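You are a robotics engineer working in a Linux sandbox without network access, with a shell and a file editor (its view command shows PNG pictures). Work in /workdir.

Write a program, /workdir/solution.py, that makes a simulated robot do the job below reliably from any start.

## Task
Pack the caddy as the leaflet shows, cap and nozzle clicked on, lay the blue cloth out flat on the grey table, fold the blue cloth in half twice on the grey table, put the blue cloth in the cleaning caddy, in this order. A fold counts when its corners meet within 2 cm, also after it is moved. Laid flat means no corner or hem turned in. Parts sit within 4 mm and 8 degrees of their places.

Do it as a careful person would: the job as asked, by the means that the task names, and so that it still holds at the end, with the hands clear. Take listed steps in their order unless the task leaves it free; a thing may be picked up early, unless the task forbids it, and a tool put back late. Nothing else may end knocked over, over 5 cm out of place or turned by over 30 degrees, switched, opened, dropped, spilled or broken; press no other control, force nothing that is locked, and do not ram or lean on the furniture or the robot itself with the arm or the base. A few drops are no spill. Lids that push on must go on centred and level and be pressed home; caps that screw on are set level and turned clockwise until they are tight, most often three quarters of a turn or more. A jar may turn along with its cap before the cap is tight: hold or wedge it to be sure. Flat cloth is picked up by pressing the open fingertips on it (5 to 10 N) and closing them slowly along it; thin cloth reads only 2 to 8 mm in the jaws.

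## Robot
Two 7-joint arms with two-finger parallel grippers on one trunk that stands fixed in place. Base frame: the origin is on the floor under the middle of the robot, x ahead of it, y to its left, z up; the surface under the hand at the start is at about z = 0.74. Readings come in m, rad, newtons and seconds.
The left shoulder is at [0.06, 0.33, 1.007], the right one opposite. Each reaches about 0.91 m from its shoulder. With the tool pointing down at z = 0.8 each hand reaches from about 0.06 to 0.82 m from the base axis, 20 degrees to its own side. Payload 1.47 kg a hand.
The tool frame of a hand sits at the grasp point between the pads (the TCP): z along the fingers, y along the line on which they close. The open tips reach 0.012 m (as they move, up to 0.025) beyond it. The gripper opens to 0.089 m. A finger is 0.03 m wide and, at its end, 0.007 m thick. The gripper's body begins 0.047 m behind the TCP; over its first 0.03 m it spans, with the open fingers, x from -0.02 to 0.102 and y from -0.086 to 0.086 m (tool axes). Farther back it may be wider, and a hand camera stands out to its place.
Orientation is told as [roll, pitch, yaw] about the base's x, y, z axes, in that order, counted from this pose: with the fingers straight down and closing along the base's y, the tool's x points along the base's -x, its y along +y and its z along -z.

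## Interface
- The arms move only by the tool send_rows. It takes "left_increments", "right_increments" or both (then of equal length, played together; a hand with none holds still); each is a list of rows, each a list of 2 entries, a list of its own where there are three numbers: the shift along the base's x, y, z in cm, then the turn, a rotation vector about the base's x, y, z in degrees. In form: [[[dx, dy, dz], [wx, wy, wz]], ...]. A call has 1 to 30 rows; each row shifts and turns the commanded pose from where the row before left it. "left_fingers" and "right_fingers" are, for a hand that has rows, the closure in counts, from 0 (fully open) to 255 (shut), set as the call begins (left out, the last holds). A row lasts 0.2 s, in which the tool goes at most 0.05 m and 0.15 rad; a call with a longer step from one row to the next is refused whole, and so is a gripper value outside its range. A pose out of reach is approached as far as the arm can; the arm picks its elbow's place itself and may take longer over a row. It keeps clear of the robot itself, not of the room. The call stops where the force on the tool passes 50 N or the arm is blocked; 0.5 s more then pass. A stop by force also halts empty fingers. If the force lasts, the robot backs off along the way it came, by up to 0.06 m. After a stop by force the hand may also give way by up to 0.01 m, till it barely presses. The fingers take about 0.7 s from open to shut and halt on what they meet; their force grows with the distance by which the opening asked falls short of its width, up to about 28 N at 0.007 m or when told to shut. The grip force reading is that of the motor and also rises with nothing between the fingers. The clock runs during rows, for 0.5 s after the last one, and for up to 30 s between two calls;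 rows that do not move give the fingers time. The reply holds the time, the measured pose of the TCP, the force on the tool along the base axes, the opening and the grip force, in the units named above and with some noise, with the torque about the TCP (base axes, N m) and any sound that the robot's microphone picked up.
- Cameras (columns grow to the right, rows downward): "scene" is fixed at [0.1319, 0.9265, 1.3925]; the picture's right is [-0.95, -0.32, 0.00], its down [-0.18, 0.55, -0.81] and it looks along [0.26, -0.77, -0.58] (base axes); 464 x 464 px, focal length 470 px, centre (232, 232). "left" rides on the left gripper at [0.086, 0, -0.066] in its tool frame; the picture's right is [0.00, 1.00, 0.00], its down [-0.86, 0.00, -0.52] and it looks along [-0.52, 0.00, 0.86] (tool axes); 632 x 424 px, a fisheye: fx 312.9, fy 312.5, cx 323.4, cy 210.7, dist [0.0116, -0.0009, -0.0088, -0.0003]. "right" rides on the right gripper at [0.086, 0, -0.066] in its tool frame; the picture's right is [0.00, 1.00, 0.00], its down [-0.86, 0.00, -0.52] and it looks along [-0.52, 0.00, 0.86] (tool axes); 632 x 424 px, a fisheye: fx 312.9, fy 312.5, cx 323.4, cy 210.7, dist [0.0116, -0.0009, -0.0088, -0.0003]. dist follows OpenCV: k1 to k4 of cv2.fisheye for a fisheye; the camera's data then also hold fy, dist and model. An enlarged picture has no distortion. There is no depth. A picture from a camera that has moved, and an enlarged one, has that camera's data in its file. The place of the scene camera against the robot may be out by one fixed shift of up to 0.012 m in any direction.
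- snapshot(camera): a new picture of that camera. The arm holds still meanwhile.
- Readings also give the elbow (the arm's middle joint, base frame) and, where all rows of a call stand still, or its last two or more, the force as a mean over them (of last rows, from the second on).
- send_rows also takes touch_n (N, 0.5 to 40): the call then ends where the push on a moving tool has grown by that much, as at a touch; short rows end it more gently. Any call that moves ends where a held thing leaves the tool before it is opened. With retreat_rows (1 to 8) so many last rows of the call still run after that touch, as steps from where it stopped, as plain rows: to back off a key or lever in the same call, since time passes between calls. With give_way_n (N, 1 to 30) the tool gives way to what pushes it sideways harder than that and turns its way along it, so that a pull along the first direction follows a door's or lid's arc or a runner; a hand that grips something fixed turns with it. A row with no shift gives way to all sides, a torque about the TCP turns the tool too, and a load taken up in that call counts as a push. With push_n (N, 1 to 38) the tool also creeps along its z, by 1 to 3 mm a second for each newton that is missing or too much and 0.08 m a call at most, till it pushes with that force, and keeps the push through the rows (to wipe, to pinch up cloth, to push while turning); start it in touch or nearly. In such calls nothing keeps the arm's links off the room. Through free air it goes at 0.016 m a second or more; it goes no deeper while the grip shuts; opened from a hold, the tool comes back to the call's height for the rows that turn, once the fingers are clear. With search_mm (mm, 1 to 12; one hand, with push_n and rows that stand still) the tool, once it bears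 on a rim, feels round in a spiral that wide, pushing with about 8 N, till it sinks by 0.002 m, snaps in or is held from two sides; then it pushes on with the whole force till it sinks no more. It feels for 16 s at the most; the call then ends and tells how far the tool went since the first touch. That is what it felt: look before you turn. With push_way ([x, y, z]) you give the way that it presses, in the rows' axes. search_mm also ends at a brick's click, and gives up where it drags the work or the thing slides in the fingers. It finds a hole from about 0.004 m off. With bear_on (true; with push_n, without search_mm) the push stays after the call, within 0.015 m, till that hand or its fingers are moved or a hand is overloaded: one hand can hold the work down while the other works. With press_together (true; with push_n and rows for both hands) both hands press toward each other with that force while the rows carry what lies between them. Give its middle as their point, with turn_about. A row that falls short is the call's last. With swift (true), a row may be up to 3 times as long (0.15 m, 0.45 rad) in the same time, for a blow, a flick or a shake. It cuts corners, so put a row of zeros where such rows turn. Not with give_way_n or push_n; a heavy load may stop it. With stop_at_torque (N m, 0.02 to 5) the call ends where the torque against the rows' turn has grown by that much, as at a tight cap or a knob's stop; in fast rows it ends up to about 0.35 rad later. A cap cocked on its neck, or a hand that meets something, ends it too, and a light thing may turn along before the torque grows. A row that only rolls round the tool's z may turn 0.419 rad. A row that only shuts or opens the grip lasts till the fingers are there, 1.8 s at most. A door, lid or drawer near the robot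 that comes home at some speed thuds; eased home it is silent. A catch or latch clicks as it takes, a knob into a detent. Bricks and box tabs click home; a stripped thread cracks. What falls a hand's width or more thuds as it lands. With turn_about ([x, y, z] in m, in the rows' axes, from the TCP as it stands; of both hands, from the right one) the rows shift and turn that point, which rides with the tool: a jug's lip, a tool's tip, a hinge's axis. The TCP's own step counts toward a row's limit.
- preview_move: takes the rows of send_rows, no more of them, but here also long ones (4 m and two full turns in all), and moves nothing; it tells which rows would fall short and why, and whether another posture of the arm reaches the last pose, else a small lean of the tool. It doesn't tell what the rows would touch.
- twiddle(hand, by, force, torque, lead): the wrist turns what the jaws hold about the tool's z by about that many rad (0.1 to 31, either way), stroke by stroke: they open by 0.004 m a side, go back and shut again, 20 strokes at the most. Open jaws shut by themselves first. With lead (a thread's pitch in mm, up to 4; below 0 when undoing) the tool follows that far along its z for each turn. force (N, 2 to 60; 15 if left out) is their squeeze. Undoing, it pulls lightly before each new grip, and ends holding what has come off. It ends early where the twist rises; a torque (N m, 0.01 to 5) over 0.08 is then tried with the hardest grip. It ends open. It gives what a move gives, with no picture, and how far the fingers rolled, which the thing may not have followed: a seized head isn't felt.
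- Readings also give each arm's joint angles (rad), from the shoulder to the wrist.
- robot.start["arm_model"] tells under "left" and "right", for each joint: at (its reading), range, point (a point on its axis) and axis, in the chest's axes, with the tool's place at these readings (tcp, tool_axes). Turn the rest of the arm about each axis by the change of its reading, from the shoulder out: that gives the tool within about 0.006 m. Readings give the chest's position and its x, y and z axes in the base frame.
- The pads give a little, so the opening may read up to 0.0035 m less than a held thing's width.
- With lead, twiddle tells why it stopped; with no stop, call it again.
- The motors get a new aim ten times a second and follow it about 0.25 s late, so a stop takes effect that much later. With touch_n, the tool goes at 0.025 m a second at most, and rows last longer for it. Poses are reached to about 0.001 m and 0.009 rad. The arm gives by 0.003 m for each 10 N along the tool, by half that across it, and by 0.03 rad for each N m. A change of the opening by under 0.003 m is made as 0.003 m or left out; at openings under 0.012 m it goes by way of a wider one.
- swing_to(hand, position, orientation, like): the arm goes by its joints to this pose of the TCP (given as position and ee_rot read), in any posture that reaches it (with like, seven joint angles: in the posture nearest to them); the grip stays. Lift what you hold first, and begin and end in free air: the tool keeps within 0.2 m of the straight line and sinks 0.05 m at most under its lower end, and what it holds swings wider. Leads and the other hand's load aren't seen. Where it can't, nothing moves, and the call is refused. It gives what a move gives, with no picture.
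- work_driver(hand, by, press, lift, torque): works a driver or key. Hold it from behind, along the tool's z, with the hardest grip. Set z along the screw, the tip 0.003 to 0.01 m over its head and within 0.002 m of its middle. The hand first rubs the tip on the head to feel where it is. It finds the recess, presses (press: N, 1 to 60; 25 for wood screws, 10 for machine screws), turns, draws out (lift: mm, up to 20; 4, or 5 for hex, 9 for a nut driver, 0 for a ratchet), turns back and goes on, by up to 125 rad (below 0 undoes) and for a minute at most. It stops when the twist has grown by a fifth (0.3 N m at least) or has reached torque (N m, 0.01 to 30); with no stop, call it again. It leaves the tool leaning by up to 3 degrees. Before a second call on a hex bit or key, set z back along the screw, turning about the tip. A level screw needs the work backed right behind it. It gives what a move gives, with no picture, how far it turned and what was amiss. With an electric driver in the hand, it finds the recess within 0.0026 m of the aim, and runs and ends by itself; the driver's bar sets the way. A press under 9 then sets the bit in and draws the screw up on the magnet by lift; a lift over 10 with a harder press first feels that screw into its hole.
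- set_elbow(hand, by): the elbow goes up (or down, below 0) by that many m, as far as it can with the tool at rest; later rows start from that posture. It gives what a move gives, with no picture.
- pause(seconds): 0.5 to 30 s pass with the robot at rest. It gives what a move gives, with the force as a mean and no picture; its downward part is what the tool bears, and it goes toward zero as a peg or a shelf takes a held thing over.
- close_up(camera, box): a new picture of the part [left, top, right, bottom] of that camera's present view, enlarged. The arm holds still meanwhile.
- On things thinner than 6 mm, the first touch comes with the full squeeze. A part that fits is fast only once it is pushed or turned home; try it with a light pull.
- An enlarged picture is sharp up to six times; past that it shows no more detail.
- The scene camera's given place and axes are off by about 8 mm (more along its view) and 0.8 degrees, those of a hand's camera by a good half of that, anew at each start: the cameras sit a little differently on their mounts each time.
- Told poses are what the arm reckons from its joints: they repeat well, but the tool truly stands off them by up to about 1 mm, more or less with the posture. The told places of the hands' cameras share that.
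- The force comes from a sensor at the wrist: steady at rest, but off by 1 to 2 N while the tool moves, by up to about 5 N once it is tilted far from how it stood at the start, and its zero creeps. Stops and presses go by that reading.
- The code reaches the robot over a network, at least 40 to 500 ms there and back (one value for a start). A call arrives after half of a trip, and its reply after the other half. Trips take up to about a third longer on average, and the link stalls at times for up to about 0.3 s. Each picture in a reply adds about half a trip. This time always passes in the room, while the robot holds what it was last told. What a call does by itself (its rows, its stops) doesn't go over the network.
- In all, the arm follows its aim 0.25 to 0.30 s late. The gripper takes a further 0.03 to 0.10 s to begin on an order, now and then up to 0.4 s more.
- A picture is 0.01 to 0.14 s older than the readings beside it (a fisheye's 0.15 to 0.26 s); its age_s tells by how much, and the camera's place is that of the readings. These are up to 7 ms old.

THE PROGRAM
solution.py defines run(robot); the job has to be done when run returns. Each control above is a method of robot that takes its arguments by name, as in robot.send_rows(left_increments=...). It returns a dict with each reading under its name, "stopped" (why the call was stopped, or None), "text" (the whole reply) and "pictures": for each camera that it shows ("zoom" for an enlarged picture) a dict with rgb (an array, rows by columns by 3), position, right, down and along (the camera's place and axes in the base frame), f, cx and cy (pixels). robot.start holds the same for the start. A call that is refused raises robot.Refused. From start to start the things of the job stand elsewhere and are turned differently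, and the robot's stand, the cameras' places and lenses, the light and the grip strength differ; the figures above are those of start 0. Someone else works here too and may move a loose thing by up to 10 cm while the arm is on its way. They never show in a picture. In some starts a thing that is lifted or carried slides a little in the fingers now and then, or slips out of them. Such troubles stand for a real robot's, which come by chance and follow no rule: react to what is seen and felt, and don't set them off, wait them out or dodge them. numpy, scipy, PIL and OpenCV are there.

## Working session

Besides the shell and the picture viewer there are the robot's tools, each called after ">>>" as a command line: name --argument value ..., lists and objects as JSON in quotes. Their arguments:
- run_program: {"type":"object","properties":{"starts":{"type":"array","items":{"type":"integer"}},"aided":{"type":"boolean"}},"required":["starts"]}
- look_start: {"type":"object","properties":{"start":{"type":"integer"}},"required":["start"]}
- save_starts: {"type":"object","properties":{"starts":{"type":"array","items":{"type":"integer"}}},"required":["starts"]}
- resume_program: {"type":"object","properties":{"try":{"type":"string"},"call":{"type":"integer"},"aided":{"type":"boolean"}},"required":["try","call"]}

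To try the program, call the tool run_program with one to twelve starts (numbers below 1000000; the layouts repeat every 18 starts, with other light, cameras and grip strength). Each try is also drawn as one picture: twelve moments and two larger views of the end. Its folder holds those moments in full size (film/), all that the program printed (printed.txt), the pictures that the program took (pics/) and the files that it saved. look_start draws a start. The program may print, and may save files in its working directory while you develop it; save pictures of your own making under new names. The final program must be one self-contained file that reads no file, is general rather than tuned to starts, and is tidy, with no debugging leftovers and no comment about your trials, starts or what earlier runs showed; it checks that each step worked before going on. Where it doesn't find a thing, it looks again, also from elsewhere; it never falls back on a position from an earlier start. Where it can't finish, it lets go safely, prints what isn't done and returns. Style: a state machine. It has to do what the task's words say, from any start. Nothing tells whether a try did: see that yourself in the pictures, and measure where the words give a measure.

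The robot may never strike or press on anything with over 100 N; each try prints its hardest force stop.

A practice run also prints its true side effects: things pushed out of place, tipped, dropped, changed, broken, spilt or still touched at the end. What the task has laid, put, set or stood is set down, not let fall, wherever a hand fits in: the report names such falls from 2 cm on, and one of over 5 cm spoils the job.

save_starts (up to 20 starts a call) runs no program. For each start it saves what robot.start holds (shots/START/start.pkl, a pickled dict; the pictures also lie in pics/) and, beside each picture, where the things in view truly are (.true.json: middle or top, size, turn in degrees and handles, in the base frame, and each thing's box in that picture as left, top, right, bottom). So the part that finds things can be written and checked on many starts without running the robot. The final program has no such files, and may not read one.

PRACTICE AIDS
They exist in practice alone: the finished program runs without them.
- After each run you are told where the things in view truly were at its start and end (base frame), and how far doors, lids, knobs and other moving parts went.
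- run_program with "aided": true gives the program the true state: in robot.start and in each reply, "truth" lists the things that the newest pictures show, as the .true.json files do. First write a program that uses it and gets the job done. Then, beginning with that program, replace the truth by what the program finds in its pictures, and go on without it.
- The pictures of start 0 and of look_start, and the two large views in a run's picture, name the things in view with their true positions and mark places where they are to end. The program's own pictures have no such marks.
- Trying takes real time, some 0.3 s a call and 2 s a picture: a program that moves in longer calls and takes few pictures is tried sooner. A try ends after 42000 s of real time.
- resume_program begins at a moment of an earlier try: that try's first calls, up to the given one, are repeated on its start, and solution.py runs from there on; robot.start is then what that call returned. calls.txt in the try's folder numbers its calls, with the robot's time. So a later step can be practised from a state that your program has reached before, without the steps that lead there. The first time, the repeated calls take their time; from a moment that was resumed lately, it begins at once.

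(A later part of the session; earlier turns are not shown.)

```bash
cd /workdir && cat src/h_fold.py
```

```text
# ---------------------------------------------------------------- folding the cloth

STEPS = ("pack the caddy", "lay the cloth out flat", "fold the cloth once", "fold the cloth twice",
         "put the cloth in the caddy")


class Folder(Packer):
    """The states that lay the cloth flat, fold it twice and put it in the caddy."""

    def __init__(self, robot):
        super().__init__(robot)
        self.hem = self.quad = self.flap = self.open_side = self.overhanging = None
        self.pinches, self.lower_corners, self.misleading = {}, {}, []
        self.cloth_centre, self.skew, self.steps_done = np.array([0.44, 0.0, TABLE]), 0.0, 0

    def after_packing(self):
        self.steps_done = 1
        if self.room.cloth.any():
            self.cloth_centre = GRID[self.room.cloth].mean(0)
        return self.find_corners

    def holds_cloth(self, hands):
        return all(0.0008 < self.body.gap(hand) < 0.016 for hand in hands)

    def planner(self):
        return ClothPlanner(self.body, self.room)

    def outline(self, hand, point, radius):
        return Outline(self.cameras.look(hand, point + radius * SPOKES, 0.0))

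    def note_cloth(self, outline):
        """Takes the cloth's place from an outline, and tells whether that is where it was expected."""
        before = self.cloth_centre
        if outline.area > 0.005:
            self.cloth_centre = at_height(outline.points.mean(0), TABLE)
            self.room.cloth = paint(np.zeros(GRID.shape[:2], np.float32), outline.points, 1) > 0
        return outline.area > 0.005 and np.linalg.norm(self.cloth_centre - before) < 0.06

    def look_at_folded(self, radius):
        """The cloth's four sides as seen from straight above; the other hand meanwhile looks where the caddy is."""
        for _ in range(3):
            x, y, _ = self.cloth_centre
            caddy = self.room.slabs[CADDY].centre
            self.travel({"left": overhead(max(x, 0.32), y, 0.99 + radius, 20),
                         "right": overhead(caddy[0], min(caddy[1], y - 0.33))}, gaps=BOTH_OPEN)
            outline = self.outline("left", self.cloth_centre, radius)
            if outline.seen.mean() < 0.9:
                outline = Outline(self.cameras.look("left"))
            if self.note_cloth(outline):
                break
        self.see_slab(CADDY, self.cameras.look("right"))
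        return outline.quad

    def hover(self, poses, gap=FULL_GAP):
        """Takes the hands over those poses; if the arms get in each other's way, the farther hand goes first."""
        goals = {hand: (at_height(p, 0.86), R) for hand, (p, R) in poses.items()}
        return (self.travel(goals, gaps=dict.fromkeys(goals, gap))
                or all(self.travel({hand: goals[hand]}) for hand in sorted(goals, key=lambda hand: -goals[hand][0][0])))

    def see_pinch(self, hand, pinch, within):
        return self.outline(hand, pinch.point, within + 0.045).pinch_near(pinch, within)

    def still_there(self, hand, corner):
        """Whether a close look shows a corner of the folded cloth where it was."""
        points = self.outline(hand, corner.point, 0.07).points
        return np.linalg.norm(points[(points @ corner.outward).argmax()] - corner.point) < 0.025

    def trust(self, pinch):
        """A place's score, less for each time that a try near it came to nothing."""
        return pinch.score - 0.5 * sum(np.linalg.norm(pinch.point - point) < 0.015 for point in self.misleading)

    def find_corners(self):
        """Looks at the crumpled cloth from both sides, and picks two places on one hem to lift it by."""
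        self.attempt("find two corners of the cloth", 12)
        x, y, _ = self.cloth_centre
        x = max(min(x, GRID[self.room.cloth, 0].min(initial=1) + 0.12), 0.34)
        self.room.cloth_top, self.steps_done = TABLE + 0.075, 1
        self.travel({hand: overhead(x, y + 0.15 * side, 1.14, 22) for hand, side in SIDE.items()}, gaps=BOTH_OPEN)
        wide = {hand: self.cameras.look(hand) for hand in HANDS}
        self.see_slab(CADDY, wide["right"])
        self.see_slab(BOARD, wide["left"])
        whole = max((Outline(view) for view in wide.values()), key=lambda outline: outline.area)
        if not self.note_cloth(whole):
            return self.find_corners if whole.area > 0.005 else self.find_cloth
        planner = self.planner()
        cramped = planner.flat_place(1)[1] < 0.006
        if cramped and BOARD in self.room.slabs and not self.attempts["make room for the cloth"]:
            return self.widen_gap
        outlines = {hand: Outline(self.cameras.look(hand, whole.points[::10], 0.02)) for hand in HANDS}
        return self.choose_hem(planner, outlines)

    def whole_hems(self, outlines):
        """Pairs of corners, with how likely each is the two ends of a hem that runs counter-clockwise (1)
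        or clockwise (-1) from the right hand's to the left hand's."""
        outline = outlines["left"]
        for left, right, way in product(*(outlines[hand].corners[:5] for hand in HANDS), (1, -1)):
            start, apart = outline.index_of(right.point), np.linalg.norm(left.point - right.point)
            length = way * (outline.index_of(left.point) - start) % len(outline.points)
            if 250 < length < 400 and 0.15 < apart < CLOTH_SIDE + 0.02 and left.point[1] > right.point[1] - 0.08:
                pinches = {"left": left.pinch(left.edges[int(way < 0)]),
                           "right": right.pinch(right.edges[int(way > 0)])}
                trusts, straight = [self.trust(pinch) for pinch in pinches.values()], apart > max(0.32, length / 1100)
                wheeled = abs(unit(left.point - right.point)[0])
                merit = (min(trusts) + 0.3 * sum(trusts) + (0.6 - 0.6 * wheeled if straight else -0.3 - 0.6 * (way < 0))
                         - 50 * max(outline.hollow(start, way * length) - 0.012, 0) - 0.02 * max(length - 365, 0))
                yield merit, way, pinches, 0.135

    def part_hems(self, outlines):
        """Corners, each with a place some way along a hem that leads off from it, and how likely that hem is free."""
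        for (hand, outline), way in product(outlines.items(), (1, -1)):
            spin = -SIDE[hand] * way
            for corner, length in product(outline.corners[:3], range(150, 300, 10)):
                start = outline.index_of(corner.point)
                held, short = corner.pinch(corner.edges[int(spin > 0)]), outline.hem_at(start + spin * length, spin)
                if short and (held.point - short.point)[1] * SIDE[hand] > -0.05:
                    merit = (self.trust(held) + self.trust(short) + length / 400 + 0.3 - 0.4 * (way < 0)
                             - 40 * max(outline.hollow(start, spin * length) - 0.005, 0))
                    yield 0.2 * merit, way, {hand: held, other(hand): short}, max(0.0004 * length, 0.08)

    def choose_hem(self, planner, outlines):
        """Takes the likeliest hem that the hands can get at and lift, and finds where it is to be laid;
        the cloth is first drawn clear where the only good ones lie too close to something."""
        places, crowded = {}, None
        hems = sorted([*self.whole_hems(outlines), *self.part_hems(outlines)], key=lambda hem: -hem[0])
        for merit, way, pinches, half in hems[:80]:
            if crowded and merit < 0.9:
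                break
            short_hands = tuple(hand for hand in HANDS if not pinches[hand].at_corner)
            if way not in places:
                places[way], _ = planner.flat_place(way)
            self.hem, self.pinches = replace(places[way], half=half, short_hands=short_hands), pinches
            poses, _ = holding_poses(pinches)
            routes = {hand: [pinches[hand].pose()] + route for hand, route in hoisting(poses, self.hem).items()}
            if hands_apart(poses) > 0.025 and planner.ease([routes], 0.04, 0.11)[0] > 0.02:
                return self.take_hem
            free = {hand: pinch for hand, pinch in pinches.items() if planner.free_run(*pinch.pose(), np.zeros((1, 3)))}
            if len(free) == 1 and merit > 0.33 and not crowded and self.attempts["draw the cloth clear"] < 3:
                crowded = self.hem, free
        if crowded is None:
            return self.find_corners
        self.hem, self.pinches = crowded
        return self.draw_clear

    def draw_clear(self):
        """Presses the fingertips on the place that is free, and draws the cloth towards that hand's side."""
        self.attempt("draw the cloth clear", 3)
        (hand, pinch), = self.pinches.items()
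        p, R = pinch.pose(0.02, -0.008)
        towards = unit(SIDE[hand] * self.hem.line + 2 * (self.hem.middle - self.cloth_centre))
        shifts = np.linspace(0, 0.085, 18)[:, None] * towards
        way = shifts[max(self.planner().free_run(p, R, shifts) - 1, 0)]
        if self.hover({hand: (p, R)}, 0.02) and self.see_pinch(hand, pinch, 0.025):
            self.go({hand: [(p + z * UP, R) for z in (0.06, 0.03, 0.008)]}, 0.02)
            self.go({hand: [(p, R)] * 3}, push_n=5)
            self.shift([hand], [way], 0.008, push_n=5)
            self.shift([hand], [0.02 * UP, 0.08 * UP], 0.02)
            self.cloth_centre = self.cloth_centre + way / 2
        return self.find_corners

    def find_cloth(self):
        x, y = LOOKOUTS[self.attempt("find the cloth", 6) % len(LOOKOUTS)]
        self.note_cloth(Outline(self.look_down_on(x, y)))
        return self.find_corners

    def widen_gap(self):
        """Pushes the end of the board that is in the cloth's way a little aside."""
        self.attempt("make room for the cloth", 1)
        board = self.room.slabs[BOARD]
        side = np.sign(board.own(self.room.slabs[CADDY].centre)[0])
        self.push_board(side, {along: 5 * board.place([0, along, 0])[1] for along in (-0.11, -0.08, 0.08, 0.11)}, 0.06)
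        return self.find_corners

    def pinch_hem(self, pinches):
        """Pinches those places after a close look, and tells whether all are then held; if not, none is."""
        todo = {hand: pinch for hand, pinch in pinches.items() if not self.holds_cloth([hand])}
        for gap, outside, within in ((0.04, 0.005, 0.025), (0.05, 0.01, 0.04)):
            if not self.hover({hand: pinch.pose() for hand, pinch in todo.items()}, gap):
                break
            seen = {hand: self.see_pinch(hand, pinch, within) for hand, pinch in todo.items()}
            if None in seen.values():
                self.misleading += [todo[hand].point for hand in todo if seen[hand] is None]
                break
            poses = {hand: pinch.pose(gap, outside) for hand, pinch in seen.items()}
            self.go({hand: [(p + z * UP, R) for z in (0.06, 0.03, 0.008)] for hand, (p, R) in poses.items()}, 0.02)
            self.go({hand: [pose] * 3 for hand, pose in poses.items()}, push_n=7)
            self.shift(seen, [0.0005 * UP] * 2, gap=0)
            todo = {hand: seen[hand] for hand in seen if not self.holds_cloth([hand])}
            if not todo:
                return True
            self.shift(todo, [0.02 * UP, 0.06 * UP], 0.02)
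        self.misleading += [pinch.point for pinch in todo.values()]
        for hand in set(pinches) - set(todo):
            self.body.move(hand, at_height(self.body.at(hand), 0.803), step=0.02)
            self.let_cloth_go([hand], pinches[hand].out)
        return False

    def let_cloth_go(self, hands, out):
        """Opens while moving outward, so that the pinched pleat unrolls."""
        self.shift(hands, [0.05 * out, 0.05 * out + 0.03 * UP], 0.025, 0.05)

    def take_hem(self):
        poses, first = holding_poses(self.pinches)
        if first is not None:
            if not self.pinch_hem({first: self.pinches[first]}):
                return self.find_corners
            self.shift([first], [poses[first][0] - self.pinches[first].pose()[0]], 0.02)
        return self.hang_cloth if self.pinch_hem(self.pinches) else self.find_corners

    def hang_cloth(self):
        """Lifts the cloth till it hangs free, and stretches the hem between the hands; one that is held short of
        a corner is to be laid that much less to that side."""
        tries = self.attempt("lay the cloth flat", 7)
        self.go(hoisting({hand: self.body.pose(hand) for hand in HANDS}, self.hem))
        self.go(replace(self.hem, half=0.175).routes(LAYING[:1]), touch_n=2)
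        self.hem.half = np.linalg.norm(self.body.at("left") - self.body.at("right")) / 2 - 0.002
        aside = sum(SIDE[hand] for hand in self.hem.short_hands) * (self.hem.half - Hem.half)
        self.hem.middle = self.hem.middle + aside * self.hem.line
        return self.brush_out if tries > 2 and tries % 2 else self.draw_out

    def brush_out(self):
        """Drags the lower hem over the table on its other face, which opens a corner that stays turned under."""
        self.go(self.hem.routes(BRUSHING[:1] * 4), 0.035)
        self.go(self.hem.routes(BRUSHING[1:] + LAYING[:1] * 4), 0.03)
        return self.draw_out

    def draw_out(self):
        """Draws the hanging cloth out over the table, and lets its hem go."""
        self.go(self.hem.routes(LAYING), 0.035)
        self.let_cloth_go(HANDS, self.hem.out)
        self.cloth_centre, self.misleading = self.hem.middle, []
        return self.check_flat

    def check_flat(self):
        self.quad = self.look_at_folded(0.24)
        if self.quad is None or not self.quad.is_flat(0.009 + 0.0015 * self.attempts["lay the cloth flat"]):
            return self.find_corners
        self.room.cloth_top, self.steps_done = TABLE + 0.03, 2
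        return self.first_fold

    def first_fold(self):
        """Lifts the cloth by a hem, and turns it so that the hands can later take an end of the strip side by side."""
        self.attempt("fold the cloth", 5)
        planner = self.planner()
        self.hem = planner.strip_place()
        out = planner.side_to_lift(self.quad, self.hem)
        self.skew = self.quad.skew(out)
        if not self.pinch_hem(self.quad.pinches(out)):
            return self.check_flat
        self.hem.half = np.linalg.norm(self.body.at("left") - self.body.at("right")) / 2
        self.go(peeling({hand: self.body.pose(hand) for hand in HANDS}, self.quad.centre, self.hem), 0.035)
        return self.lay_half

    def lay_half(self):
        """Drags the lower hem over the table till its corners trail, lays half of the cloth down and looks where they
        lie; it is lifted again if one of them is turned in."""
        hem, tries = self.hem, self.attempt("lay half of the cloth down", 15)
        self.body.still(HANDS, 2)
        self.go(hem.routes(HALVING[1:]), 0.03)
        if not self.holds_cloth(HANDS):
            return self.put_cloth_down
        self.lower_corners, whole = {}, True
        for hand, side in SIDE.items():
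            expected = Corner(hem.middle + side * CLOTH_SIDE / 2 * hem.line, np.array([-hem.out, -side * hem.line]))
            outline = self.outline(hand, expected.point, 0.09)
            seen = outline.square_corner(expected, 0.05)
            self.lower_corners[hand] = (seen or expected).point
            whole &= seen is not None and outline.distance_to(seen.point) < 0.013
        if whole or tries % 3 == 0:
            return self.close_first_fold
        self.go(hem.routes([(-0.1, 0.95), (0.0, 1.1), HALVING[0]]), 0.035)
        return self.lay_half

    def put_cloth_down(self):
        """Lets a cloth that one hand has lost down on the table, to be laid out anew."""
        self.go({hand: [(at_height(self.body.at(hand), 0.815), None)] for hand in HANDS}, 0.03)
        self.let_cloth_go(HANDS, self.hem.out)
        self.cloth_centre = self.hem.middle
        return self.find_corners

    def close_first_fold(self):
        """Brings the held corners down on the lower ones, sharing the cloth's skew out along and across. At the far end
        the lower layer is always left standing out a little, so that the second fold can get under it."""
        share = max(self.skew / 2, 0.005)
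        outward = {"left": max(2 * self.skew - 3 * share, -0.004), "right": -share}
        targets = [self.lower_corners[hand] + outward[hand] * self.hem.out + (share - side * INSET) * self.hem.line
                   for hand, side in SIDE.items()]
        line = unit(at_height(targets[0] - targets[1], 0))
        self.hem = Hem(np.mean(targets, axis=0), line, np.cross(UP, line), self.hem.half)
        self.go(self.hem.routes([(-0.057, 0.825), (-0.045, 0.81)]), 0.02)
        self.let_cloth_go(HANDS, self.hem.out)
        self.cloth_centre, self.open_side = self.hem.middle - CLOTH_SIDE / 4 * self.hem.out, self.hem.out
        return self.check_first_fold

    def check_first_fold(self):
        self.quad = self.look_at_folded(0.22)
        if self.quad is None or not self.quad.measures(CLOTH_SIDE + 0.004, CLOTH_SIDE / 2, 0.022):
            return self.unfold if self.quad else self.find_corners
        self.steps_done, self.open_side = 3, self.quad.normal(self.open_side)
        return self.second_fold

    def pinch_end(self, corner, end, beyond, level, force):
        """Pinches an end of the folded cloth with the hands side by side, and tells whether both hold it. The outer
        fingers come down that far beyond its hem, at that level, and plough it up against the inner ones."""
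        gap, lean = 0.048, turn(np.radians(4) * np.cross(UP, end))
        across = np.cross(end, UP) * np.sign(np.cross(end, UP) @ self.open_side)
        tips = {hand: (at_height(place + beyond * end, level), lean @ tool_axes(azimuth_of(camera)))
                for hand, (place, camera) in side_by_side(corner.point, end, across).items()}
        poses = {hand: (by_tip(tip, R, gap, end), R) for hand, (tip, R) in tips.items()}
        self.hover({hand: (p + (0.02 if hand == "right" else 0.1) * R[:, 0], R) for hand, (p, R) in poses.items()})
        if not self.still_there("right", corner):
            return False
        sinking = {hand: [(p + z * UP, R) for z in (0.07, 0.012, 0.003)] for hand, (p, R) in poses.items()}
        self.go(sinking, 0.025, gap)
        if not all(self.body.is_at(hand, p + 0.003 * UP, R, 0.006) for hand, (p, R) in poses.items()):
            self.shift(HANDS, [0.08 * UP])
            return False
        self.go({hand: [(p - 0.001 * UP, R)] * 3 for hand, (p, R) in poses.items()}, push_n=force)
        for share in (2 / 3, 1 / 3):
            self.shift(HANDS, [-gap / 6 * end], gap=share * gap, push_n=force)
        self.shift(HANDS, [-0.005 * end + 0.001 * UP] * 2, gap=0)
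        return self.holds_cloth(HANDS) or self.let_end_go(end)

    def let_end_go(self, end):
        self.shift(HANDS, [np.zeros(3), 0.02 * end + 0.01 * UP, 0.02 * end + 0.06 * UP], 0.02, 0.03)

    def second_fold(self):
        """Takes both layers at the far end, from the table up; a thin pleat in the left hand has only the upper one."""
        tries, end = self.attempt("fold the cloth again", 7), self.quad.normal(np.cross(UP, self.open_side))
        self.flap = corner, end = self.quad.corner(self.open_side + 2 * end), end
        if not self.pinch_end(corner, end, 0.005, TABLE + 0.0003, 5):
            return self.check_first_fold
        if tries % 2 and self.body.gap("left") < DOUBLE_PLEAT:
            self.let_end_go(end)
            return self.check_first_fold
        return self.close_second_fold

    def close_second_fold(self):
        """Turns the end over, looks whether the strip has slid meanwhile, and wipes the held hems on to the near ones.
        The flap draws in sideways as it unrolls, so it is carried a little towards the open side."""
        corner, end = self.flap
        across, target = np.cross(end, UP), self.quad.corner(self.open_side - 2 * end)
        goal = target.point + 0.045 * end + ((self.body.at("right") - corner.point) @ across + 0.004) * across
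        way = at_height(goal - self.body.at("right"), 0)
        arc = ((0.02, 0.02), (0.2, 0.09), (0.5, 0.12), (0.8, 0.075))
        self.shift(HANDS, [share * way + z * UP for share, z in arc], 0.025)
        seen = self.outline("right", target.point, 0.08).square_corner(target, 0.03) or target
        way = at_height(goal + (seen.point - target.point) @ end * end, 0.781) - self.body.at("right")
        self.shift(HANDS, [way + 0.012 * end + 0.015 * UP, way], 0.02)
        self.shift(HANDS, [-0.065 * end, -0.07 * end + 0.03 * UP], 0.02, 0.03)
        poses = {hand: self.body.pose(hand) for hand in HANDS}
        self.go({hand: [(p + 0.06 * R[:, 0] + 0.07 * UP, R)] for hand, (p, R) in poses.items()})
        self.cloth_centre = target.point + CLOTH_SIDE / 4 * (end - across)
        return self.check_second_fold

    def check_second_fold(self):
        self.quad = self.look_at_folded(0.15)
        if self.quad is None or not self.quad.measures(CLOTH_SIDE / 2 + 0.003, CLOTH_SIDE / 2 + 0.003, 0.025):
            return self.unfold if self.quad else self.find_corners
        self.steps_done, self.open_side = 4, self.quad.normal(self.open_side)
        return self.push_to_edge

    def unfold(self):
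        """Takes a badly folded cloth by its top layer alone, so that it falls open as it is lifted."""
        self.attempt("unfold the cloth", 3)
        self.steps_done, end = 1, self.quad.normal(np.cross(self.open_side, UP))
        if not self.pinch_end(self.quad.corner(self.open_side + 2 * end), end, -0.012, TABLE + 0.007, UNFOLD_FORCE):
            return self.check_second_fold
        hem, _ = self.planner().flat_place(-1)
        self.hem = replace(hem, middle=hem.middle + [0, TAKE_APART / 2 - Hem.half, 0], half=TAKE_APART / 2,
                           short_hands=HANDS)
        return self.hang_cloth

    def open_corner(self):
        """The corner of the twice folded cloth at which its own four corners lie."""
        return self.quad.corner(self.open_side + np.cross(self.open_side, UP))

    def push_to_edge(self):
        """The right hand's lower pad waits below the table's edge, and the left hand's open fingers push the folded
        cloth by its far side till its open corner stands out over that pad."""
        self.attempt("bring the cloth to the table's edge", 6)
        corner, forward = self.open_corner().point, self.quad.normal(np.cross(self.open_side, UP))
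        back = np.mean([self.quad.corner(side * self.open_side - forward).point for side in (1, -1)], axis=0)
        touch = at_height(back - 0.011 * forward, TABLE + tip_length(FULL_GAP) + 0.0015)
        R = tool_axes(azimuth_of(-forward))

        def short_of_edge(point, x=NEAR_EDGE - OVERHANG):
            return max((x - point[0]) / forward[0], 0) * forward

        def waiting(y, z=TABLE - 0.0195):
            return under_edge(NEAR_EDGE - 0.006, y + 0.011, z)

        beside = (corner + short_of_edge(corner))[1] - 0.04
        if not self.travel({"left": (at_height(touch - 0.016 * forward, 0.86), R), "right": waiting(beside, 0.82)},
                           gaps={"left": FULL_GAP, "right": 0.08}):
            return self.check_second_fold
        if not self.still_there("left", self.quad.corner(self.open_side - forward)):
            return self.check_second_fold
        sinking = [under_edge(NEAR_EDGE - 0.009, beside, TABLE + z) for z in (0.015, -0.005)] + [waiting(beside)] * 2
        self.go({"left": [(touch - 0.016 * forward + z * UP, R) for z in (0.02, 0.002, 0, 0)], "right": sinking}, 0.02)
        push = short_of_edge(corner, NEAR_EDGE + 0.005)
        for _ in range(4):
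            touch, corner = touch + push, corner + push
            step = 0.012 if push[0] < -0.03 else 0.005
            self.go({"right": [waiting((corner + short_of_edge(corner))[1])], "left": [(touch, R)]}, step)
            self.cloth_centre = corner + CLOTH_SIDE / 4 * (-forward - self.open_side)
            corner = self.see_overhang(corner)
            if corner is None:
                break
            push = short_of_edge(corner)
            if push[0] > -0.002:
                self.overhanging = corner
                return self.take_folded
        return self.leave_edge

    def see_overhang(self, expected):
        """The open corner as the right hand sees it from the side: how near the layers reach, and how far to the right.
        Only what is close to the cloth's bulk counts, since the table's narrow rim may look blue too."""
        view = self.cameras.look("right", expected, 0.05)
        blue = np.uint8(view.coloured("blue"))
        blue, bulk = (cv2.morphologyEx(blue, cv2.MORPH_OPEN, np.ones((width, width))) for width in (3, 13))
        points = view.on_level(np.argwhere(blue & cv2.dilate(bulk, np.ones((41, 41))))[:, ::-1], CLOTH_LEVEL)
        points = points[np.linalg.norm(points - expected, axis=1) < 0.05]
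        if len(points) < 100:
            return None
        x = points[:, 0].min()
        return np.array([x, points[points[:, 0] < x + 0.02, 1].min(), CLOTH_LEVEL])

    def leave_edge(self):
        """Takes the hands up from the table's edge and apart, to look at the folded cloth anew."""
        left, right = (self.body.at(hand) for hand in HANDS)
        self.go({"left": [(left + [0.004, 0, 0.004], None), (at_height(left, 0.87), None),
                          (at_height(left + [0, 0.1, 0], 0.95), None)],
                 "right": [(right + [-0.004, 0, 0.004], None), (at_height(right - [0.004, 0, 0], 0.87), None),
                           (at_height(right + [0.1, -0.08, 0], 0.95), tool_axes(-np.pi / 2))]}, 0.025)
        return self.check_second_fold

    def take_folded(self):
        """Raises the pad under the open corner, slides it in while the left hand holds against, and takes the four
        layers by their faces; then lifts a little and looks whether one of them has stayed behind."""
        tries, corner = self.attempt("pick up the folded cloth", 4), self.overhanging
        y, inside = corner[1] + 0.011, (NEAR_EDGE + 0.007, corner[1] + 0.011, TABLE + 0.005, 38)
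        rising = [(NEAR_EDGE - 0.006, y, TABLE + z, lean) for z, lean in ((-0.019, 30), (-0.004, 33), (0.004, 38))]
        self.go({"right": [under_edge(*station) for station in rising + [inside]]}, 0.005)
        if not self.body.is_at("right", *under_edge(*inside), 0.004):
            return self.leave_edge
        for gap in (0.055, 0.035, 0.018, 0.0):
            self.go({"right": [under_edge(*inside, max(gap, 0.006))]}, gap=gap)
        self.shift(["left"], [[0.012, 0, 0], [0.012, 0, 0.1]], 0.025)
        p, R = self.body.pose("right")
        self.go({"right": [(p + [0.004, 0, 0.02], R), (p + [0.035, 0.012, 0.07], R)]}, 0.015)
        patch = corner + box_points((0.008, 0.022), (0.006, 0.018), (0, 0), 0.003)
        view = self.cameras.look("right", corner, 0.06)
        left_behind = tries <= 2 and np.nanmean(view.sample(view.coloured("blue"), patch)) > 0.5
        if self.holds_cloth(["right"]) and not left_behind:
            return self.hoist_folded
        self.go({"right": [(p + [0.012, 0, 0.02], R), (p + [0.008, 0, 0.003], R)]}, 0.015)
        self.shift(["right"], [np.zeros(3), [-0.03, 0, 0.012], [-0.04, 0, 0.08]], 0.015, 0.04)
        return self.leave_edge

    def hoist_folded(self):
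        """Lifts the cloth till it hangs by that corner."""
        p, R = self.body.pose("right")
        self.travel({"left": overhead(*LOOKOUTS[0])})
        hanging = p + [0.085, 0, 0.23]
        self.go({"right": [(p + [0.035, 0, 0.06], R), (hanging, tool_axes(-np.pi / 2)),
                           (at_height(hanging, STOWING[0][1]), None)]}, 0.03)
        return self.stow_folded

    def stow_folded(self):
        """Carries the cloth to the caddy, looks whether that is still in its place, and draws it into the tray."""
        self.attempt("find the caddy's tray", 6)
        (route, way), before = self.planner().stowing(), self.room.slabs[CADDY].place(CADDY.outline)
        self.body.follow({"right": self.body.rows_along("right", self.body.way_round("right", *route[0]), 0.035)})
        self.body.still(["right"], 2)
        if not self.holds_cloth(["right"]):
            return self.find_corners
        view = self.cameras.look("right")
        self.confirm_slab(CADDY, view, view.coloured("blue")) or self.see_slab(CADDY, view)
        if np.abs(self.room.slabs[CADDY].place(CADDY.outline) - before).max() > 0.012:
            return self.stow_folded
        self.go({"right": route}, 0.025)
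        if not self.body.is_at("right", *route[-1], 0.015):
            raise GiveUp("the hand doesn't get down into the caddy's tray")
        self.shift(["right"], [0.012 * way + 0.004 * UP, 0.03 * way + 0.03 * UP, 0.03 * way + 0.08 * UP], 0.015, 0.035)
        return self.check_stowed

    def check_stowed(self):
        """Looks whether the cloth lies within the tray and still has its folded size."""
        caddy = self.room.slabs[CADDY]
        tray = caddy.place(CADDY.pockets[0].mean(0))
        self.travel({"right": overhead(*tray[:2], 1.1, 20)}, gaps={"right": FULL_GAP})
        outline = Outline(self.cameras.look("right", tray + 0.17 * SPOKES, 0.0), HOLE_FLOOR + 0.008)
        own = caddy.own(outline.points[::10])
        beyond = np.abs(own - CADDY.pockets[0].mean(0)) - np.ptp(CADDY.pockets[0], axis=0) / 2
        if outline.area < 0.7 * (CLOTH_SIDE / 2) ** 2 or beyond[:, :2].max() > 0.015:
            raise GiveUp("the cloth doesn't lie within the caddy's tray")
        self.steps_done = 5
        return self.finish

    def finish(self):
        for hand in HANDS:
            self.park(hand)

    def let_everything_go(self):
        """Lowers what the hands hold till it rests on something, opens them and takes them clear."""
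        for hand in (hand for hand in HANDS if 0.0008 < self.body.gap(hand) < 0.055 and self.body.grips(hand)):
            self.body.move(hand, at_height(self.body.at(hand), LOW), step=0.01, touch_n=3)
            self.let_go(hand, FULL_GAP)
        self.finish()
```

```bash
cd /workdir && cat src/f_cloth.py
```

```text
# ---------------------------------------------------------------- the cloth

CLOTH_SIDE, CLOTH_LEVEL, INSET = 0.35, TABLE + 0.002, 0.018


@dataclass
class Pinch:
    """A place on a hem: the hem's direction from there to the other hand's place, its outward normal, and how much it
    looks like a hem that lies flat. The hand's camera points to the other hand at a corner, elsewhere away from it."""
    point: np.ndarray
    along: np.ndarray
    out: np.ndarray
    score: float
    at_corner: bool

    def pose(self, gap=0.04, outside=0.005):
        """Fingers astride the hem, the outer one on the table, and a little way in from a corner."""
        p = self.point + INSET * self.at_corner * self.along - (gap / 2 - outside) * self.out
        return at_height(p, LOW), tool_axes(azimuth_of(self.along if self.at_corner else -self.along))


@dataclass
class Corner:
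    """A corner of the cloth's outline: the two edges that leave it, clockwise and counter-clockwise round the cloth,
    and how much it looks like a corner of the hem that lies flat."""
    point: np.ndarray
    edges: np.ndarray
    score: float = 1.0

    @property
    def outward(self):
        return -unit(self.edges.sum(0))

    def pinch(self, direction):
        """The place beside the corner on that one of its edges which runs most nearly that way."""
        along = self.edges[(self.edges @ direction).argmax()]
        out = np.cross(along, UP) * np.sign(np.cross(along, UP) @ self.outward)
        return Pinch(self.point, along, out, self.score, True)


def fit_line(points):
    """A point on the best line through the points, and its direction from the first to the last."""
    middle = points.mean(0)
    along = np.linalg.svd(points - middle, full_matrices=False)[2][0]
    return middle, along if along @ (points[-1] - points[0]) > 0 else -along


def meeting_point(first, second):
    (a, along_a), (b, along_b) = first, second
    return a + along_a * np.cross(b - a, along_b)[2] / (np.cross(along_a, along_b)[2] or 1e-9)


class Outline:
    """The cloth's outline in a picture, laid on the table: counter-clockwise, a point to the millimetre."""

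    def __init__(self, view, level=CLOTH_LEVEL):
        self.view = view
        blue = cv2.morphologyEx(np.uint8(view.coloured("blue") & ~view.fingers), cv2.MORPH_OPEN, np.ones((3, 3)))
        contours = cv2.findContours(blue, cv2.RETR_EXTERNAL, cv2.CHAIN_APPROX_NONE)[0]
        pixels = max(contours, key=cv2.contourArea, default=np.zeros((1, 1, 2), int))[:, 0]
        unseen = cv2.dilate(np.uint8(np.pad(view.fingers, 1, constant_values=True)), np.ones((9, 9)))[1:-1, 1:-1]
        points = np.c_[view.on_level(gaussian_filter1d(np.float64(pixels), 1.5, axis=0, mode="wrap"), level),
                       unseen[pixels[:, 1], pixels[:, 0]]]
        area = cv2.contourArea(np.float32(points[:, :2]), oriented=True)
        points = np.r_[points, points[:1]][::1 if area > 0 else -1]
        walked = np.r_[0, np.cumsum(np.minimum(np.linalg.norm(np.diff(points[:, :2], axis=0), axis=1), 0.01))]
        millimetres = np.arange(0, walked[-1] + 1e-9, 0.001)
        points = np.column_stack([np.interp(millimetres, walked, column) for column in points.T])
        self.points, self.seen, self.area = points[:, :3], points[:, 3] < 0.5, abs(area)

    def stretch(self, start, first, last):
        """The points from so many millimetres along the outline to so many, either way."""
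        steps = (start + np.arange(first, last, np.sign(last - first))) % len(self.points)
        return self.points[steps][self.seen[steps]]

    def unevenness(self, points):
        """How much the cloth's shade varies over those points; creases and ridges make it vary."""
        shade = self.view.sample(self.view.rgb[..., 2], points)
        shade = shade[shade > 0]
        return shade.std() / shade.mean() if len(shade) else 1.0

    def hem_at(self, index, spin):
        """The place at that point for a hand that comes along the outline counter-clockwise (1) or clockwise (-1)."""
        points = self.stretch(index, -25 * spin, 40 * spin)
        if len(points) < 45:
            return None
        middle, ahead = fit_line(points)
        out = spin * np.cross(ahead, UP)
        point = middle + (self.points[index % len(self.points)] - middle) @ ahead * ahead
        offsets = np.array(list(product(np.linspace(-0.02, 0.02, 6), np.linspace(-0.04, -0.004, 6))))
        score = 1 - np.abs((points - middle) @ out).max() / 0.005 - 4 * self.unevenness(point + offsets @ [ahead, out])
        return Pinch(point, -ahead, out, score, False)

    def corner_at(self, index, near=4, far=22):
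        sides = [self.stretch(index, way * near, way * far) for way in (-1, 1)]
        if min(len(side) for side in sides) < 0.4 * (far - near):
            return None
        lines = [fit_line(side) for side in sides]
        point, edges = meeting_point(*lines), np.array([along for _, along in lines])
        runs = []
        for way, along in zip((-1, 1), edges):
            away = self.stretch(index, way * near, way * 120) - point
            astray = np.abs(np.cross(away, along)[:, 2]) > 0.0012 + 0.08 * (away @ along)
            runs.append(away[np.r_[astray, True].argmax() - 1] @ along * ~astray[0])
        blunt = np.linalg.norm(self.points[index] - point) - 2 * self.view.grain(point)
        shares = np.array(list(product(np.linspace(0.004, 0.03, 6), repeat=2)))
        uneven = self.unevenness(point + shares[shares.sum(1) < 0.045] @ edges)
        score = (1 - abs(angle(*edges) - np.pi / 2) / 0.6 - max(blunt, 0) / 0.004 - 4 * uneven
                 - np.clip(1 - np.array(runs) / 0.045, 0, 1).sum())
        return Corner(point, edges, score)

    @cached_property
    def corners(self):
        """The places where the outline turns by about a right angle, the best first."""
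        before, after = (unit(way * (np.roll(self.points, -9 * way, 0) - self.points)) for way in (-1, 1))
        turning = np.arctan2(np.cross(before, after)[:, 2], (before * after).sum(1)) * self.seen
        peaks = np.flatnonzero((turning > 0.75) & (turning == maximum_filter1d(turning, 21, mode="wrap")))
        found = [self.corner_at(index) for index in peaks]
        return sorted((corner for corner in found if corner and corner.score > -2), key=lambda corner: -corner.score)

    def index_of(self, point):
        return int(np.linalg.norm(self.points - point, axis=1).argmin())

    def hollow(self, start, length):
        """How deep the deepest bay is in a stretch of the outline; a free hem has none."""
        points = np.float32(self.stretch(start, 0, length)[::5, :2])
        hull = cv2.convexHull(points)
        return max((cv2.pointPolygonTest(hull, (float(x), float(y)), True) for x, y in points), default=1.0)

    def corner_near(self, point, outward, within):
        """The best corner near that point which faces about that way."""
        near = [corner for corner in self.corners
                if np.linalg.norm((corner.point - point)[:2]) < within and angle(corner.outward, outward) < 0.7]
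        return max(near, key=lambda corner: corner.score - 25 * np.linalg.norm((corner.point - point)[:2]),
                   default=None)

    def pinch_near(self, expected, within):
        """The same kind of place to pinch as the expected one, near it and turned about the same way."""
        if expected.at_corner:
            corner = (self.corner_near(expected.point, expected.out - expected.along, within)
                      or self.square_corner(Corner(expected.point, np.array([expected.along, -expected.out])), 0.015))
            return corner and corner.pinch(expected.along)
        seen = self.hem_at(self.index_of(expected.point), int(np.sign(np.cross(expected.along, expected.out)[2])))
        fits = seen and np.linalg.norm(seen.point - expected.point) < within and angle(seen.out, expected.out) < 0.5
        return seen if fits else None

    def square_corner(self, expected, within):
        """Where two straight sides would meet near the expected corner, whether or not its tip is curled."""
        near = np.linalg.norm(self.points - expected.point, axis=1) < within + 0.03
        tip = int(np.where(near, self.points @ expected.outward, -9).argmax())
        corner = self.corner_at(tip, 20, 60) if near.any() else None
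        fits = corner and np.linalg.norm(corner.point - expected.point) < within and abs(np.dot(*corner.edges)) < 0.3
        return corner if fits else None

    def distance_to(self, point):
        return np.linalg.norm(self.points - point, axis=1).min()

    @cached_property
    def quad(self):
        """The outline taken as four straight sides, if it is all in view."""
        if self.area < 0.01 or self.seen.mean() < 0.9:
            return None
        box = cv2.boxPoints(cv2.minAreaRect(np.float32(self.points[:, :2])))
        ends = np.sort([(self.points[:, :2] @ way).argmax() for way in box - box.mean(0)])
        lengths = (np.roll(ends, -1) - ends) % len(self.points)
        sides = [self.stretch(end, 3, max(length - 3, 4)) for end, length in zip(ends, lengths)]
        if min(len(side) for side in sides) < 60:
            return None
        lines = [fit_line(side[len(side) // 8:-len(side) // 8]) for side in sides]
        points = np.array([meeting_point(lines[i - 1], lines[i]) for i in range(4)])
        dents = [np.cross(along, side - middle)[:, 2].max() for side, (middle, along) in zip(sides, lines)]
        return Quad(points, self.points[ends], np.array(dents))


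@dataclass
class Quad:
    """Four sides, counter-clockwise: where they meet, the outline's tips there, and how far each is dented."""
    points: np.ndarray
    tips: np.ndarray
    dents: np.ndarray

    @property
    def centre(self):
        return self.points.mean(0)

    @property
    def lengths(self):
        return np.linalg.norm(np.roll(self.points, -1, 0) - self.points, axis=1)

    def corner(self, direction):
        """The corner that lies most nearly that way from the middle."""
        i = int((unit(self.points - self.centre) @ direction).argmax())
        return Corner(self.points[i], unit(self.points[[i - 1, (i + 1) % 4]] - self.points[i]))

    def normal(self, direction):
        """The outward normal of the side that faces most nearly that way."""
        normals = unit(np.cross(np.roll(self.points, -1, 0) - self.points, UP))
        return normals[(normals @ direction).argmax()]

    def pinches(self, out):
        """The hands' places at the two ends of the side with that normal."""
        line = np.cross(out, UP)
        return {hand: self.corner(out + side * line).pinch(-side * line) for hand, side in SIDE.items()}

    def skew(self, out):
        """How far the side with that normal is shifted against the opposite one, towards the left hand's end."""
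        left, right = (pinch.point for pinch in self.pinches(out).values())
        far_right, far_left = (pinch.point for pinch in self.pinches(-out).values())
        return (left + right - far_left - far_right) @ unit(far_left - far_right) / 2

    def measures(self, long, short, within):
        """Whether the sides are straight and of those lengths."""
        expected = np.array([long, short] * 2)
        off = min(np.abs(self.lengths - sides).max() for sides in (expected, expected[::-1]))
        return off < within and self.dents.max() < 0.6 * within

    def is_flat(self, within):
        """A hem that is turned in shortens two sides; a corner that is turned in leaves a dent."""
        full_sized = self.lengths.min() > CLOTH_SIDE - within and self.lengths.max() < CLOTH_SIDE + 0.02
        return full_sized and self.dents.max() < within


# ---------------------------------------------------------------- how to handle the cloth

HANG, LOW = 1.12, TABLE + 0.0275
LAYING = [(-0.2335, HANG), (-0.2335, 1.1), (-0.18, 1.076), (-0.135, 1.058), (-0.1, 1.038), (0.0915, 0.82),
          (0.1315, 0.804)]
BRUSHING = [(0.1, HANG + 0.005), (0.1, 1.096), (0.07, 1.078), (0.0, 1.066), (-0.1, 1.05), (-0.16, 1.04), (-0.2, 1.09)]
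HALVING = [(0.065, HANG + 0.005), (0.062, 1.096), (0.035, 1.078), (-0.04, 1.066), (-0.075, 1.052), (-0.11, 1.03),
           (-0.2, 0.915), (-0.16, 0.885), (-0.12, 0.845)]
TAKE_FROM_SIDE, TAKE_APART, DOUBLE_PLEAT, OVERHANG = 0.014, 0.127, 0.0062, 0.019
UNFOLD_FORCE = 3
STOWING = [(-0.141, 1.15), (-0.141, 1.04), (-0.141, 0.99), (-0.111, 0.965), (-0.061, 0.93), (0.055, 0.818),
           (0.083, 0.794)]


@dataclass
class Hem:
    """A hem stretched between the hands: a point that its middle passes over, the direction to the left hand,
    its outward normal, half the distance between the hands, and the hands that hold it short of a corner."""
    middle: np.ndarray
    line: np.ndarray
    out: np.ndarray
    half: float = 0.157
    short_hands: tuple = ()

    def poses(self, along, z):
        """Both hands' poses at that distance outward and that height; they lean forward where the reach is long."""
        poses = {}
        for hand, side in SIDE.items():
            p = at_height(self.middle + side * self.half * self.line + along * self.out, z)
            reaching = np.clip(2.5 * (np.hypot(p[0], p[1] - 0.33 * side) - 0.6) + z - HANG, 0, 0.4)
            camera = side * self.line * (1 if hand in self.short_hands else -1)
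            poses[hand] = p, turn([0, -reaching, 0]) @ tool_axes(azimuth_of(camera))
        return poses

    def routes(self, stations):
        return {hand: [self.poses(*station)[hand] for station in stations] for hand in HANDS}

    def border(self, first, last):
        """Points over the ground that the cloth covers between two stations."""
        points = box_points((first, last), (-self.half - 0.018, self.half + 0.018), (0, 0), 0.02)
        return self.middle + points @ [self.out, self.line, UP]


def hands_apart(poses):
    """The least distance between the two hands while they pinch."""
    left, right = (p + hand_shape(0.0, 0.05)[1] @ R.T for p, R in poses.values())
    return np.linalg.norm(left[:, None] - right, axis=-1).min()


def holding_poses(pinches):
    """The hands' poses once both have pinched; and the hand, if the places are so close that one is needed,
    that goes first and draws its corner back to make room."""
    poses, first = {hand: pinches[hand].pose() for hand in HANDS}, "right" if pinches["right"].at_corner else "left"
    if hands_apart(poses) > 0.04:
        return poses, None
    p, R = poses[first]
    return poses | {first: (p - 0.04 * pinches[first].along + 0.03 * UP, R)}, first


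def wheeling(starts, ends):
    """Routes that take both hands from one pair of poses to another, wheeling round the point between them."""
    middles = [(poses["left"][0] + poses["right"][0]) / 2 for poses in (starts, ends)]
    spans = [(poses["left"][0] - poses["right"][0]) / 2 for poses in (starts, ends)]
    swing = (azimuth_of(spans[1]) - azimuth_of(spans[0]) + np.pi) % (2 * np.pi) - np.pi
    routes = {hand: [] for hand in HANDS}
    for share, (hand, side) in product(np.linspace(0, 1, 7)[1:], SIDE.items()):
        half = np.interp(share, (0, 1), np.linalg.norm(spans, axis=1)) * heading(azimuth_of(spans[0]) + share * swing)
        R = turn(share * rotvec(ends[hand][1] @ starts[hand][1].T)) @ starts[hand][1]
        routes[hand].append((middles[0] + share * (middles[1] - middles[0]) + side * half, R))
    return routes


def hoisting(poses, hem):
    """Routes from the table up to where the cloth hangs before it is laid out."""
    lifted = {hand: (p + 0.05 * UP, R) for hand, (p, R) in poses.items()}
    return {hand: [lifted[hand]] + route for hand, route in wheeling(lifted, hem.poses(*LAYING[0])).items()}


def peeling(poses, centre, strip):
    """Routes that peel the flat cloth off the table by a hem, and bring it to where it hangs before the first fold."""
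    span = poses["left"][0] - poses["right"][0]
    line, half = unit(at_height(span, 0)), np.linalg.norm(span) / 2
    lifted = Hem(centre, line, np.cross(UP, line), half)
    to_middle_line = -centre[1] * lifted.out[1]
    rising = lifted.routes([(0.07, 1.0), (max(to_middle_line, 0.04), HANG + 0.01)])
    hanging = replace(strip, half=half).poses(*HALVING[0])
    turning = wheeling({hand: route[-1] for hand, route in rising.items()}, hanging)
    return {hand: [(p + 0.03 * UP, R)] + rising[hand] + turning[hand] for hand, (p, R) in poses.items()}


def by_tip(tip, R, gap, side):
    """The tool's place when the end of the pad on that side is at the tip."""
    return tip - tip_length(gap) * R[:, 2] - gap / 2 * R[:, 1] * np.sign(R[:, 1] @ side)


def side_by_side(corner, end, open_side):
    """For each hand, its place on the end of a strip and its camera's direction, away from the other hand."""
    first = "left" if open_side[1] > 0 else "right"
    return {first: (corner - TAKE_FROM_SIDE * open_side, open_side),
            other(first): (corner - (TAKE_FROM_SIDE + TAKE_APART) * open_side, -open_side)}


def under_edge(x, y, z, lean=30, gap=0.08):
    """The right hand's pose, leaning over the table's edge by so many degrees, with its lower pad's end there."""
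    R = turn([0, -np.radians(lean), 0]) @ tool_axes(-np.pi / 2)
    return by_tip(np.array([x, y, z]), R, gap, -heading(0)), R


class ClothPlanner:
    """Chooses where on the table the cloth is handled, and from which side."""

    def __init__(self, body, room):
        self.arms, self.room = body.arms, room
        heights = room.heights(with_cloth=False)
        self.obstacles = Obstacles(heights)
        bare = np.uint8((heights < TABLE + 0.004) & (GRID[..., 0] < FAR_EDGE - 0.05))
        inside, outside = (cv2.distanceTransform(mask, cv2.DIST_L2, 5) for mask in (bare, 1 - bare))
        self.free = CELL * (inside - outside)

    def has_room(self, p, R, gap):
        """For each pose, whether the hand keeps clear of what stands on the table."""
        fingers, rest = hand_shape(0.0, gap)
        return ((self.obstacles.clearance(p + 0.004 * UP, R, fingers, 0.0025) > 0)
                & (self.obstacles.clearance(p, R, rest, 0.008) > 0))

    def free_run(self, p, R, shifts):
        """How many of those shifts, from the first on, a hand that is open to pinch can make."""
        return int(np.r_[self.has_room(p + shifts, np.array([R] * len(shifts)), 0.04), False].argmin())

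    def ease(self, options, gap=0.05, apart=0.0):
        """For each option, a route for each hand in it: the joints' slack, less where a hand comes too near something
        or the arms too near each other; below zero it can't be done."""
        eases, spines = [], []
        for hand in options[0]:
            p, R = (np.array(column) for column in zip(*(pose for option in options for pose in option[hand])))
            q = self.arms[hand].postures(p, R)
            slack = np.minimum(self.arms[hand].slack(q), 0.3)
            ease = np.where(self.has_room(p, R, gap), slack, -0.5).reshape(len(options), -1)
            wraps = (np.abs(np.diff(q[:, 6].reshape(ease.shape), axis=1)) > np.pi).any(1)
            eases.append(np.where(wraps, -0.5, ease.min(1)))
            spines.append(self.arms[hand].spine(q))
        if len(spines) == 2:
            distances = np.linalg.norm(spines[0][:, :, None] - spines[1][:, None], axis=-1)
            eases.append(8 * (distances.reshape(len(options), -1).min(1) - apart))
        return np.min(eases, axis=0)

    def room_for(self, points):
        return float(look_up(self.free, points).min())

    def flat_place(self, way):
        """Where to lay the cloth, away from the robot (1) or towards it (-1), and how much room it has there."""
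        hems = [Hem(np.array([x, y, TABLE]), heading(yaw + np.pi / 2), way * heading(yaw)) for x, y, yaw in
                product(np.arange(0.43, 0.545, 0.01), np.arange(-0.13, 0.17, 0.005), np.radians(range(-24, 25, 6)))]
        rooms = np.array([self.room_for(hem.border(-0.19, 0.18)) for hem in hems])
        merits = np.minimum(rooms, 0.035) - [0.08 * abs(hem.middle[0] - 0.46) + 0.03 * abs(hem.middle[1])
                                             + 0.015 * abs(hem.line[0]) for hem in hems]
        best = np.argsort(-merits)[:60]
        eases = self.ease([hems[i].routes(LAYING[::2] + [(0.185, 0.804)]) for i in best])
        i = best[np.argmax(merits[best] + 0.04 * eases - (eases < 0.03))]
        return hems[i], rooms[i]

    def strip_place(self):
        """Where the open side of the once folded cloth is to lie, so that the hands can then work side by side on it
        and push it to where the right hand can reach under the table's edge."""
        hems = []
        turns = np.radians(range(66, 85, 3))
        for x, y, turned in product(np.arange(0.41, 0.48, 0.015), np.arange(-0.09, 0.15, 0.015), turns):
            out = -heading(turned)
            hems.append(Hem(np.array([x, y, TABLE]) + CLOTH_SIDE / 4 * out, heading(turned + np.pi / 2), out))
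        exits = np.array([hem.middle + (NEAR_EDGE - hem.middle[0]) / hem.line[0] * hem.line for hem in hems])
        rooms = np.array([self.room_for(np.r_[hem.border(-0.2, 0.05), np.linspace(point, point - 0.19 * hem.out, 10)])
                          for hem, point in zip(hems, exits)])
        merits = 8 * np.minimum(rooms, 0.03) - 5 * np.maximum(-0.04 - exits[:, 1], 0)
        best = np.argsort(-merits, kind="stable")[:max((merits > 0.12).sum(), 30)]
        hems = [hems[i] for i in best]
        halving = self.ease([hem.routes(HALVING[:1] + HALVING[4::2] + [(0.01, 0.81)]) for hem in hems], apart=0.15)
        quartering = self.ease([{hand: [(at_height(place + along * hem.line, z), tool_axes(azimuth_of(camera)))
                                        for along, z in ((-0.18, LOW), (0, 0.89), (0.19, LOW + 0.01))]
                                 for hand, (place, camera) in side_by_side(hem.middle, hem.line, hem.out).items()}
                                for hem in hems])
        return hems[np.argmax(np.minimum(halving, quartering) + merits[best])]

    def side_to_lift(self, quad, strip):
        """The normal of the hem for the first fold. A cloth is never quite square: the hem should be one whose skew
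        leaves the lower layer standing out at the strip's far end, where the second fold takes both layers."""
        near, right, left = (quad.normal(heading(azimuth)) for azimuth in (np.pi, -np.pi / 2, np.pi / 2))
        if quad.skew(near) > -0.002:
            return near
        options = []
        for out in (right, left):
            poses = {hand: pinch.pose() for hand, pinch in quad.pinches(out).items()}
            options.append({hand: [poses[hand]] + route for hand, route in peeling(poses, quad.centre, strip).items()})
        return (near, right, left)[np.argmax([0.02, *np.minimum(self.ease(options, 0.04, 0.11), 0.09)])]

    def stowing(self):
        """The right hand's poses that draw the cloth, hanging by its open corner, along a diagonal of the caddy's tray,
        and the way that it goes. The cloth lands the same way up as it lay, or its layers would slide apart."""
        caddy, options = self.room.slabs[CADDY], []
        tray = caddy.place(CADDY.pockets[0].mean(0))
        for tilt, across in product(np.radians([33, 22, 10]), (1, -1)):
            way = unit(caddy.place([across, -1, 0]) - caddy.centre)
            start, aside = tray - (0.044 - 0.066 * tilt) * np.cross(UP, way), 0.027 * unit(tray - caddy.centre)
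            R = tool_axes(azimuth_of(way) + np.pi / 2, tilt)
            route = [(at_height(start + along * way + aside * (along < 0), z), R) for along, z in STOWING]
            options.append((route, way))
        eases = self.ease([{"right": route} for route, _ in options], 0.03)
        return options[int(np.argmax(np.minimum(eases, 0.15)))]
```

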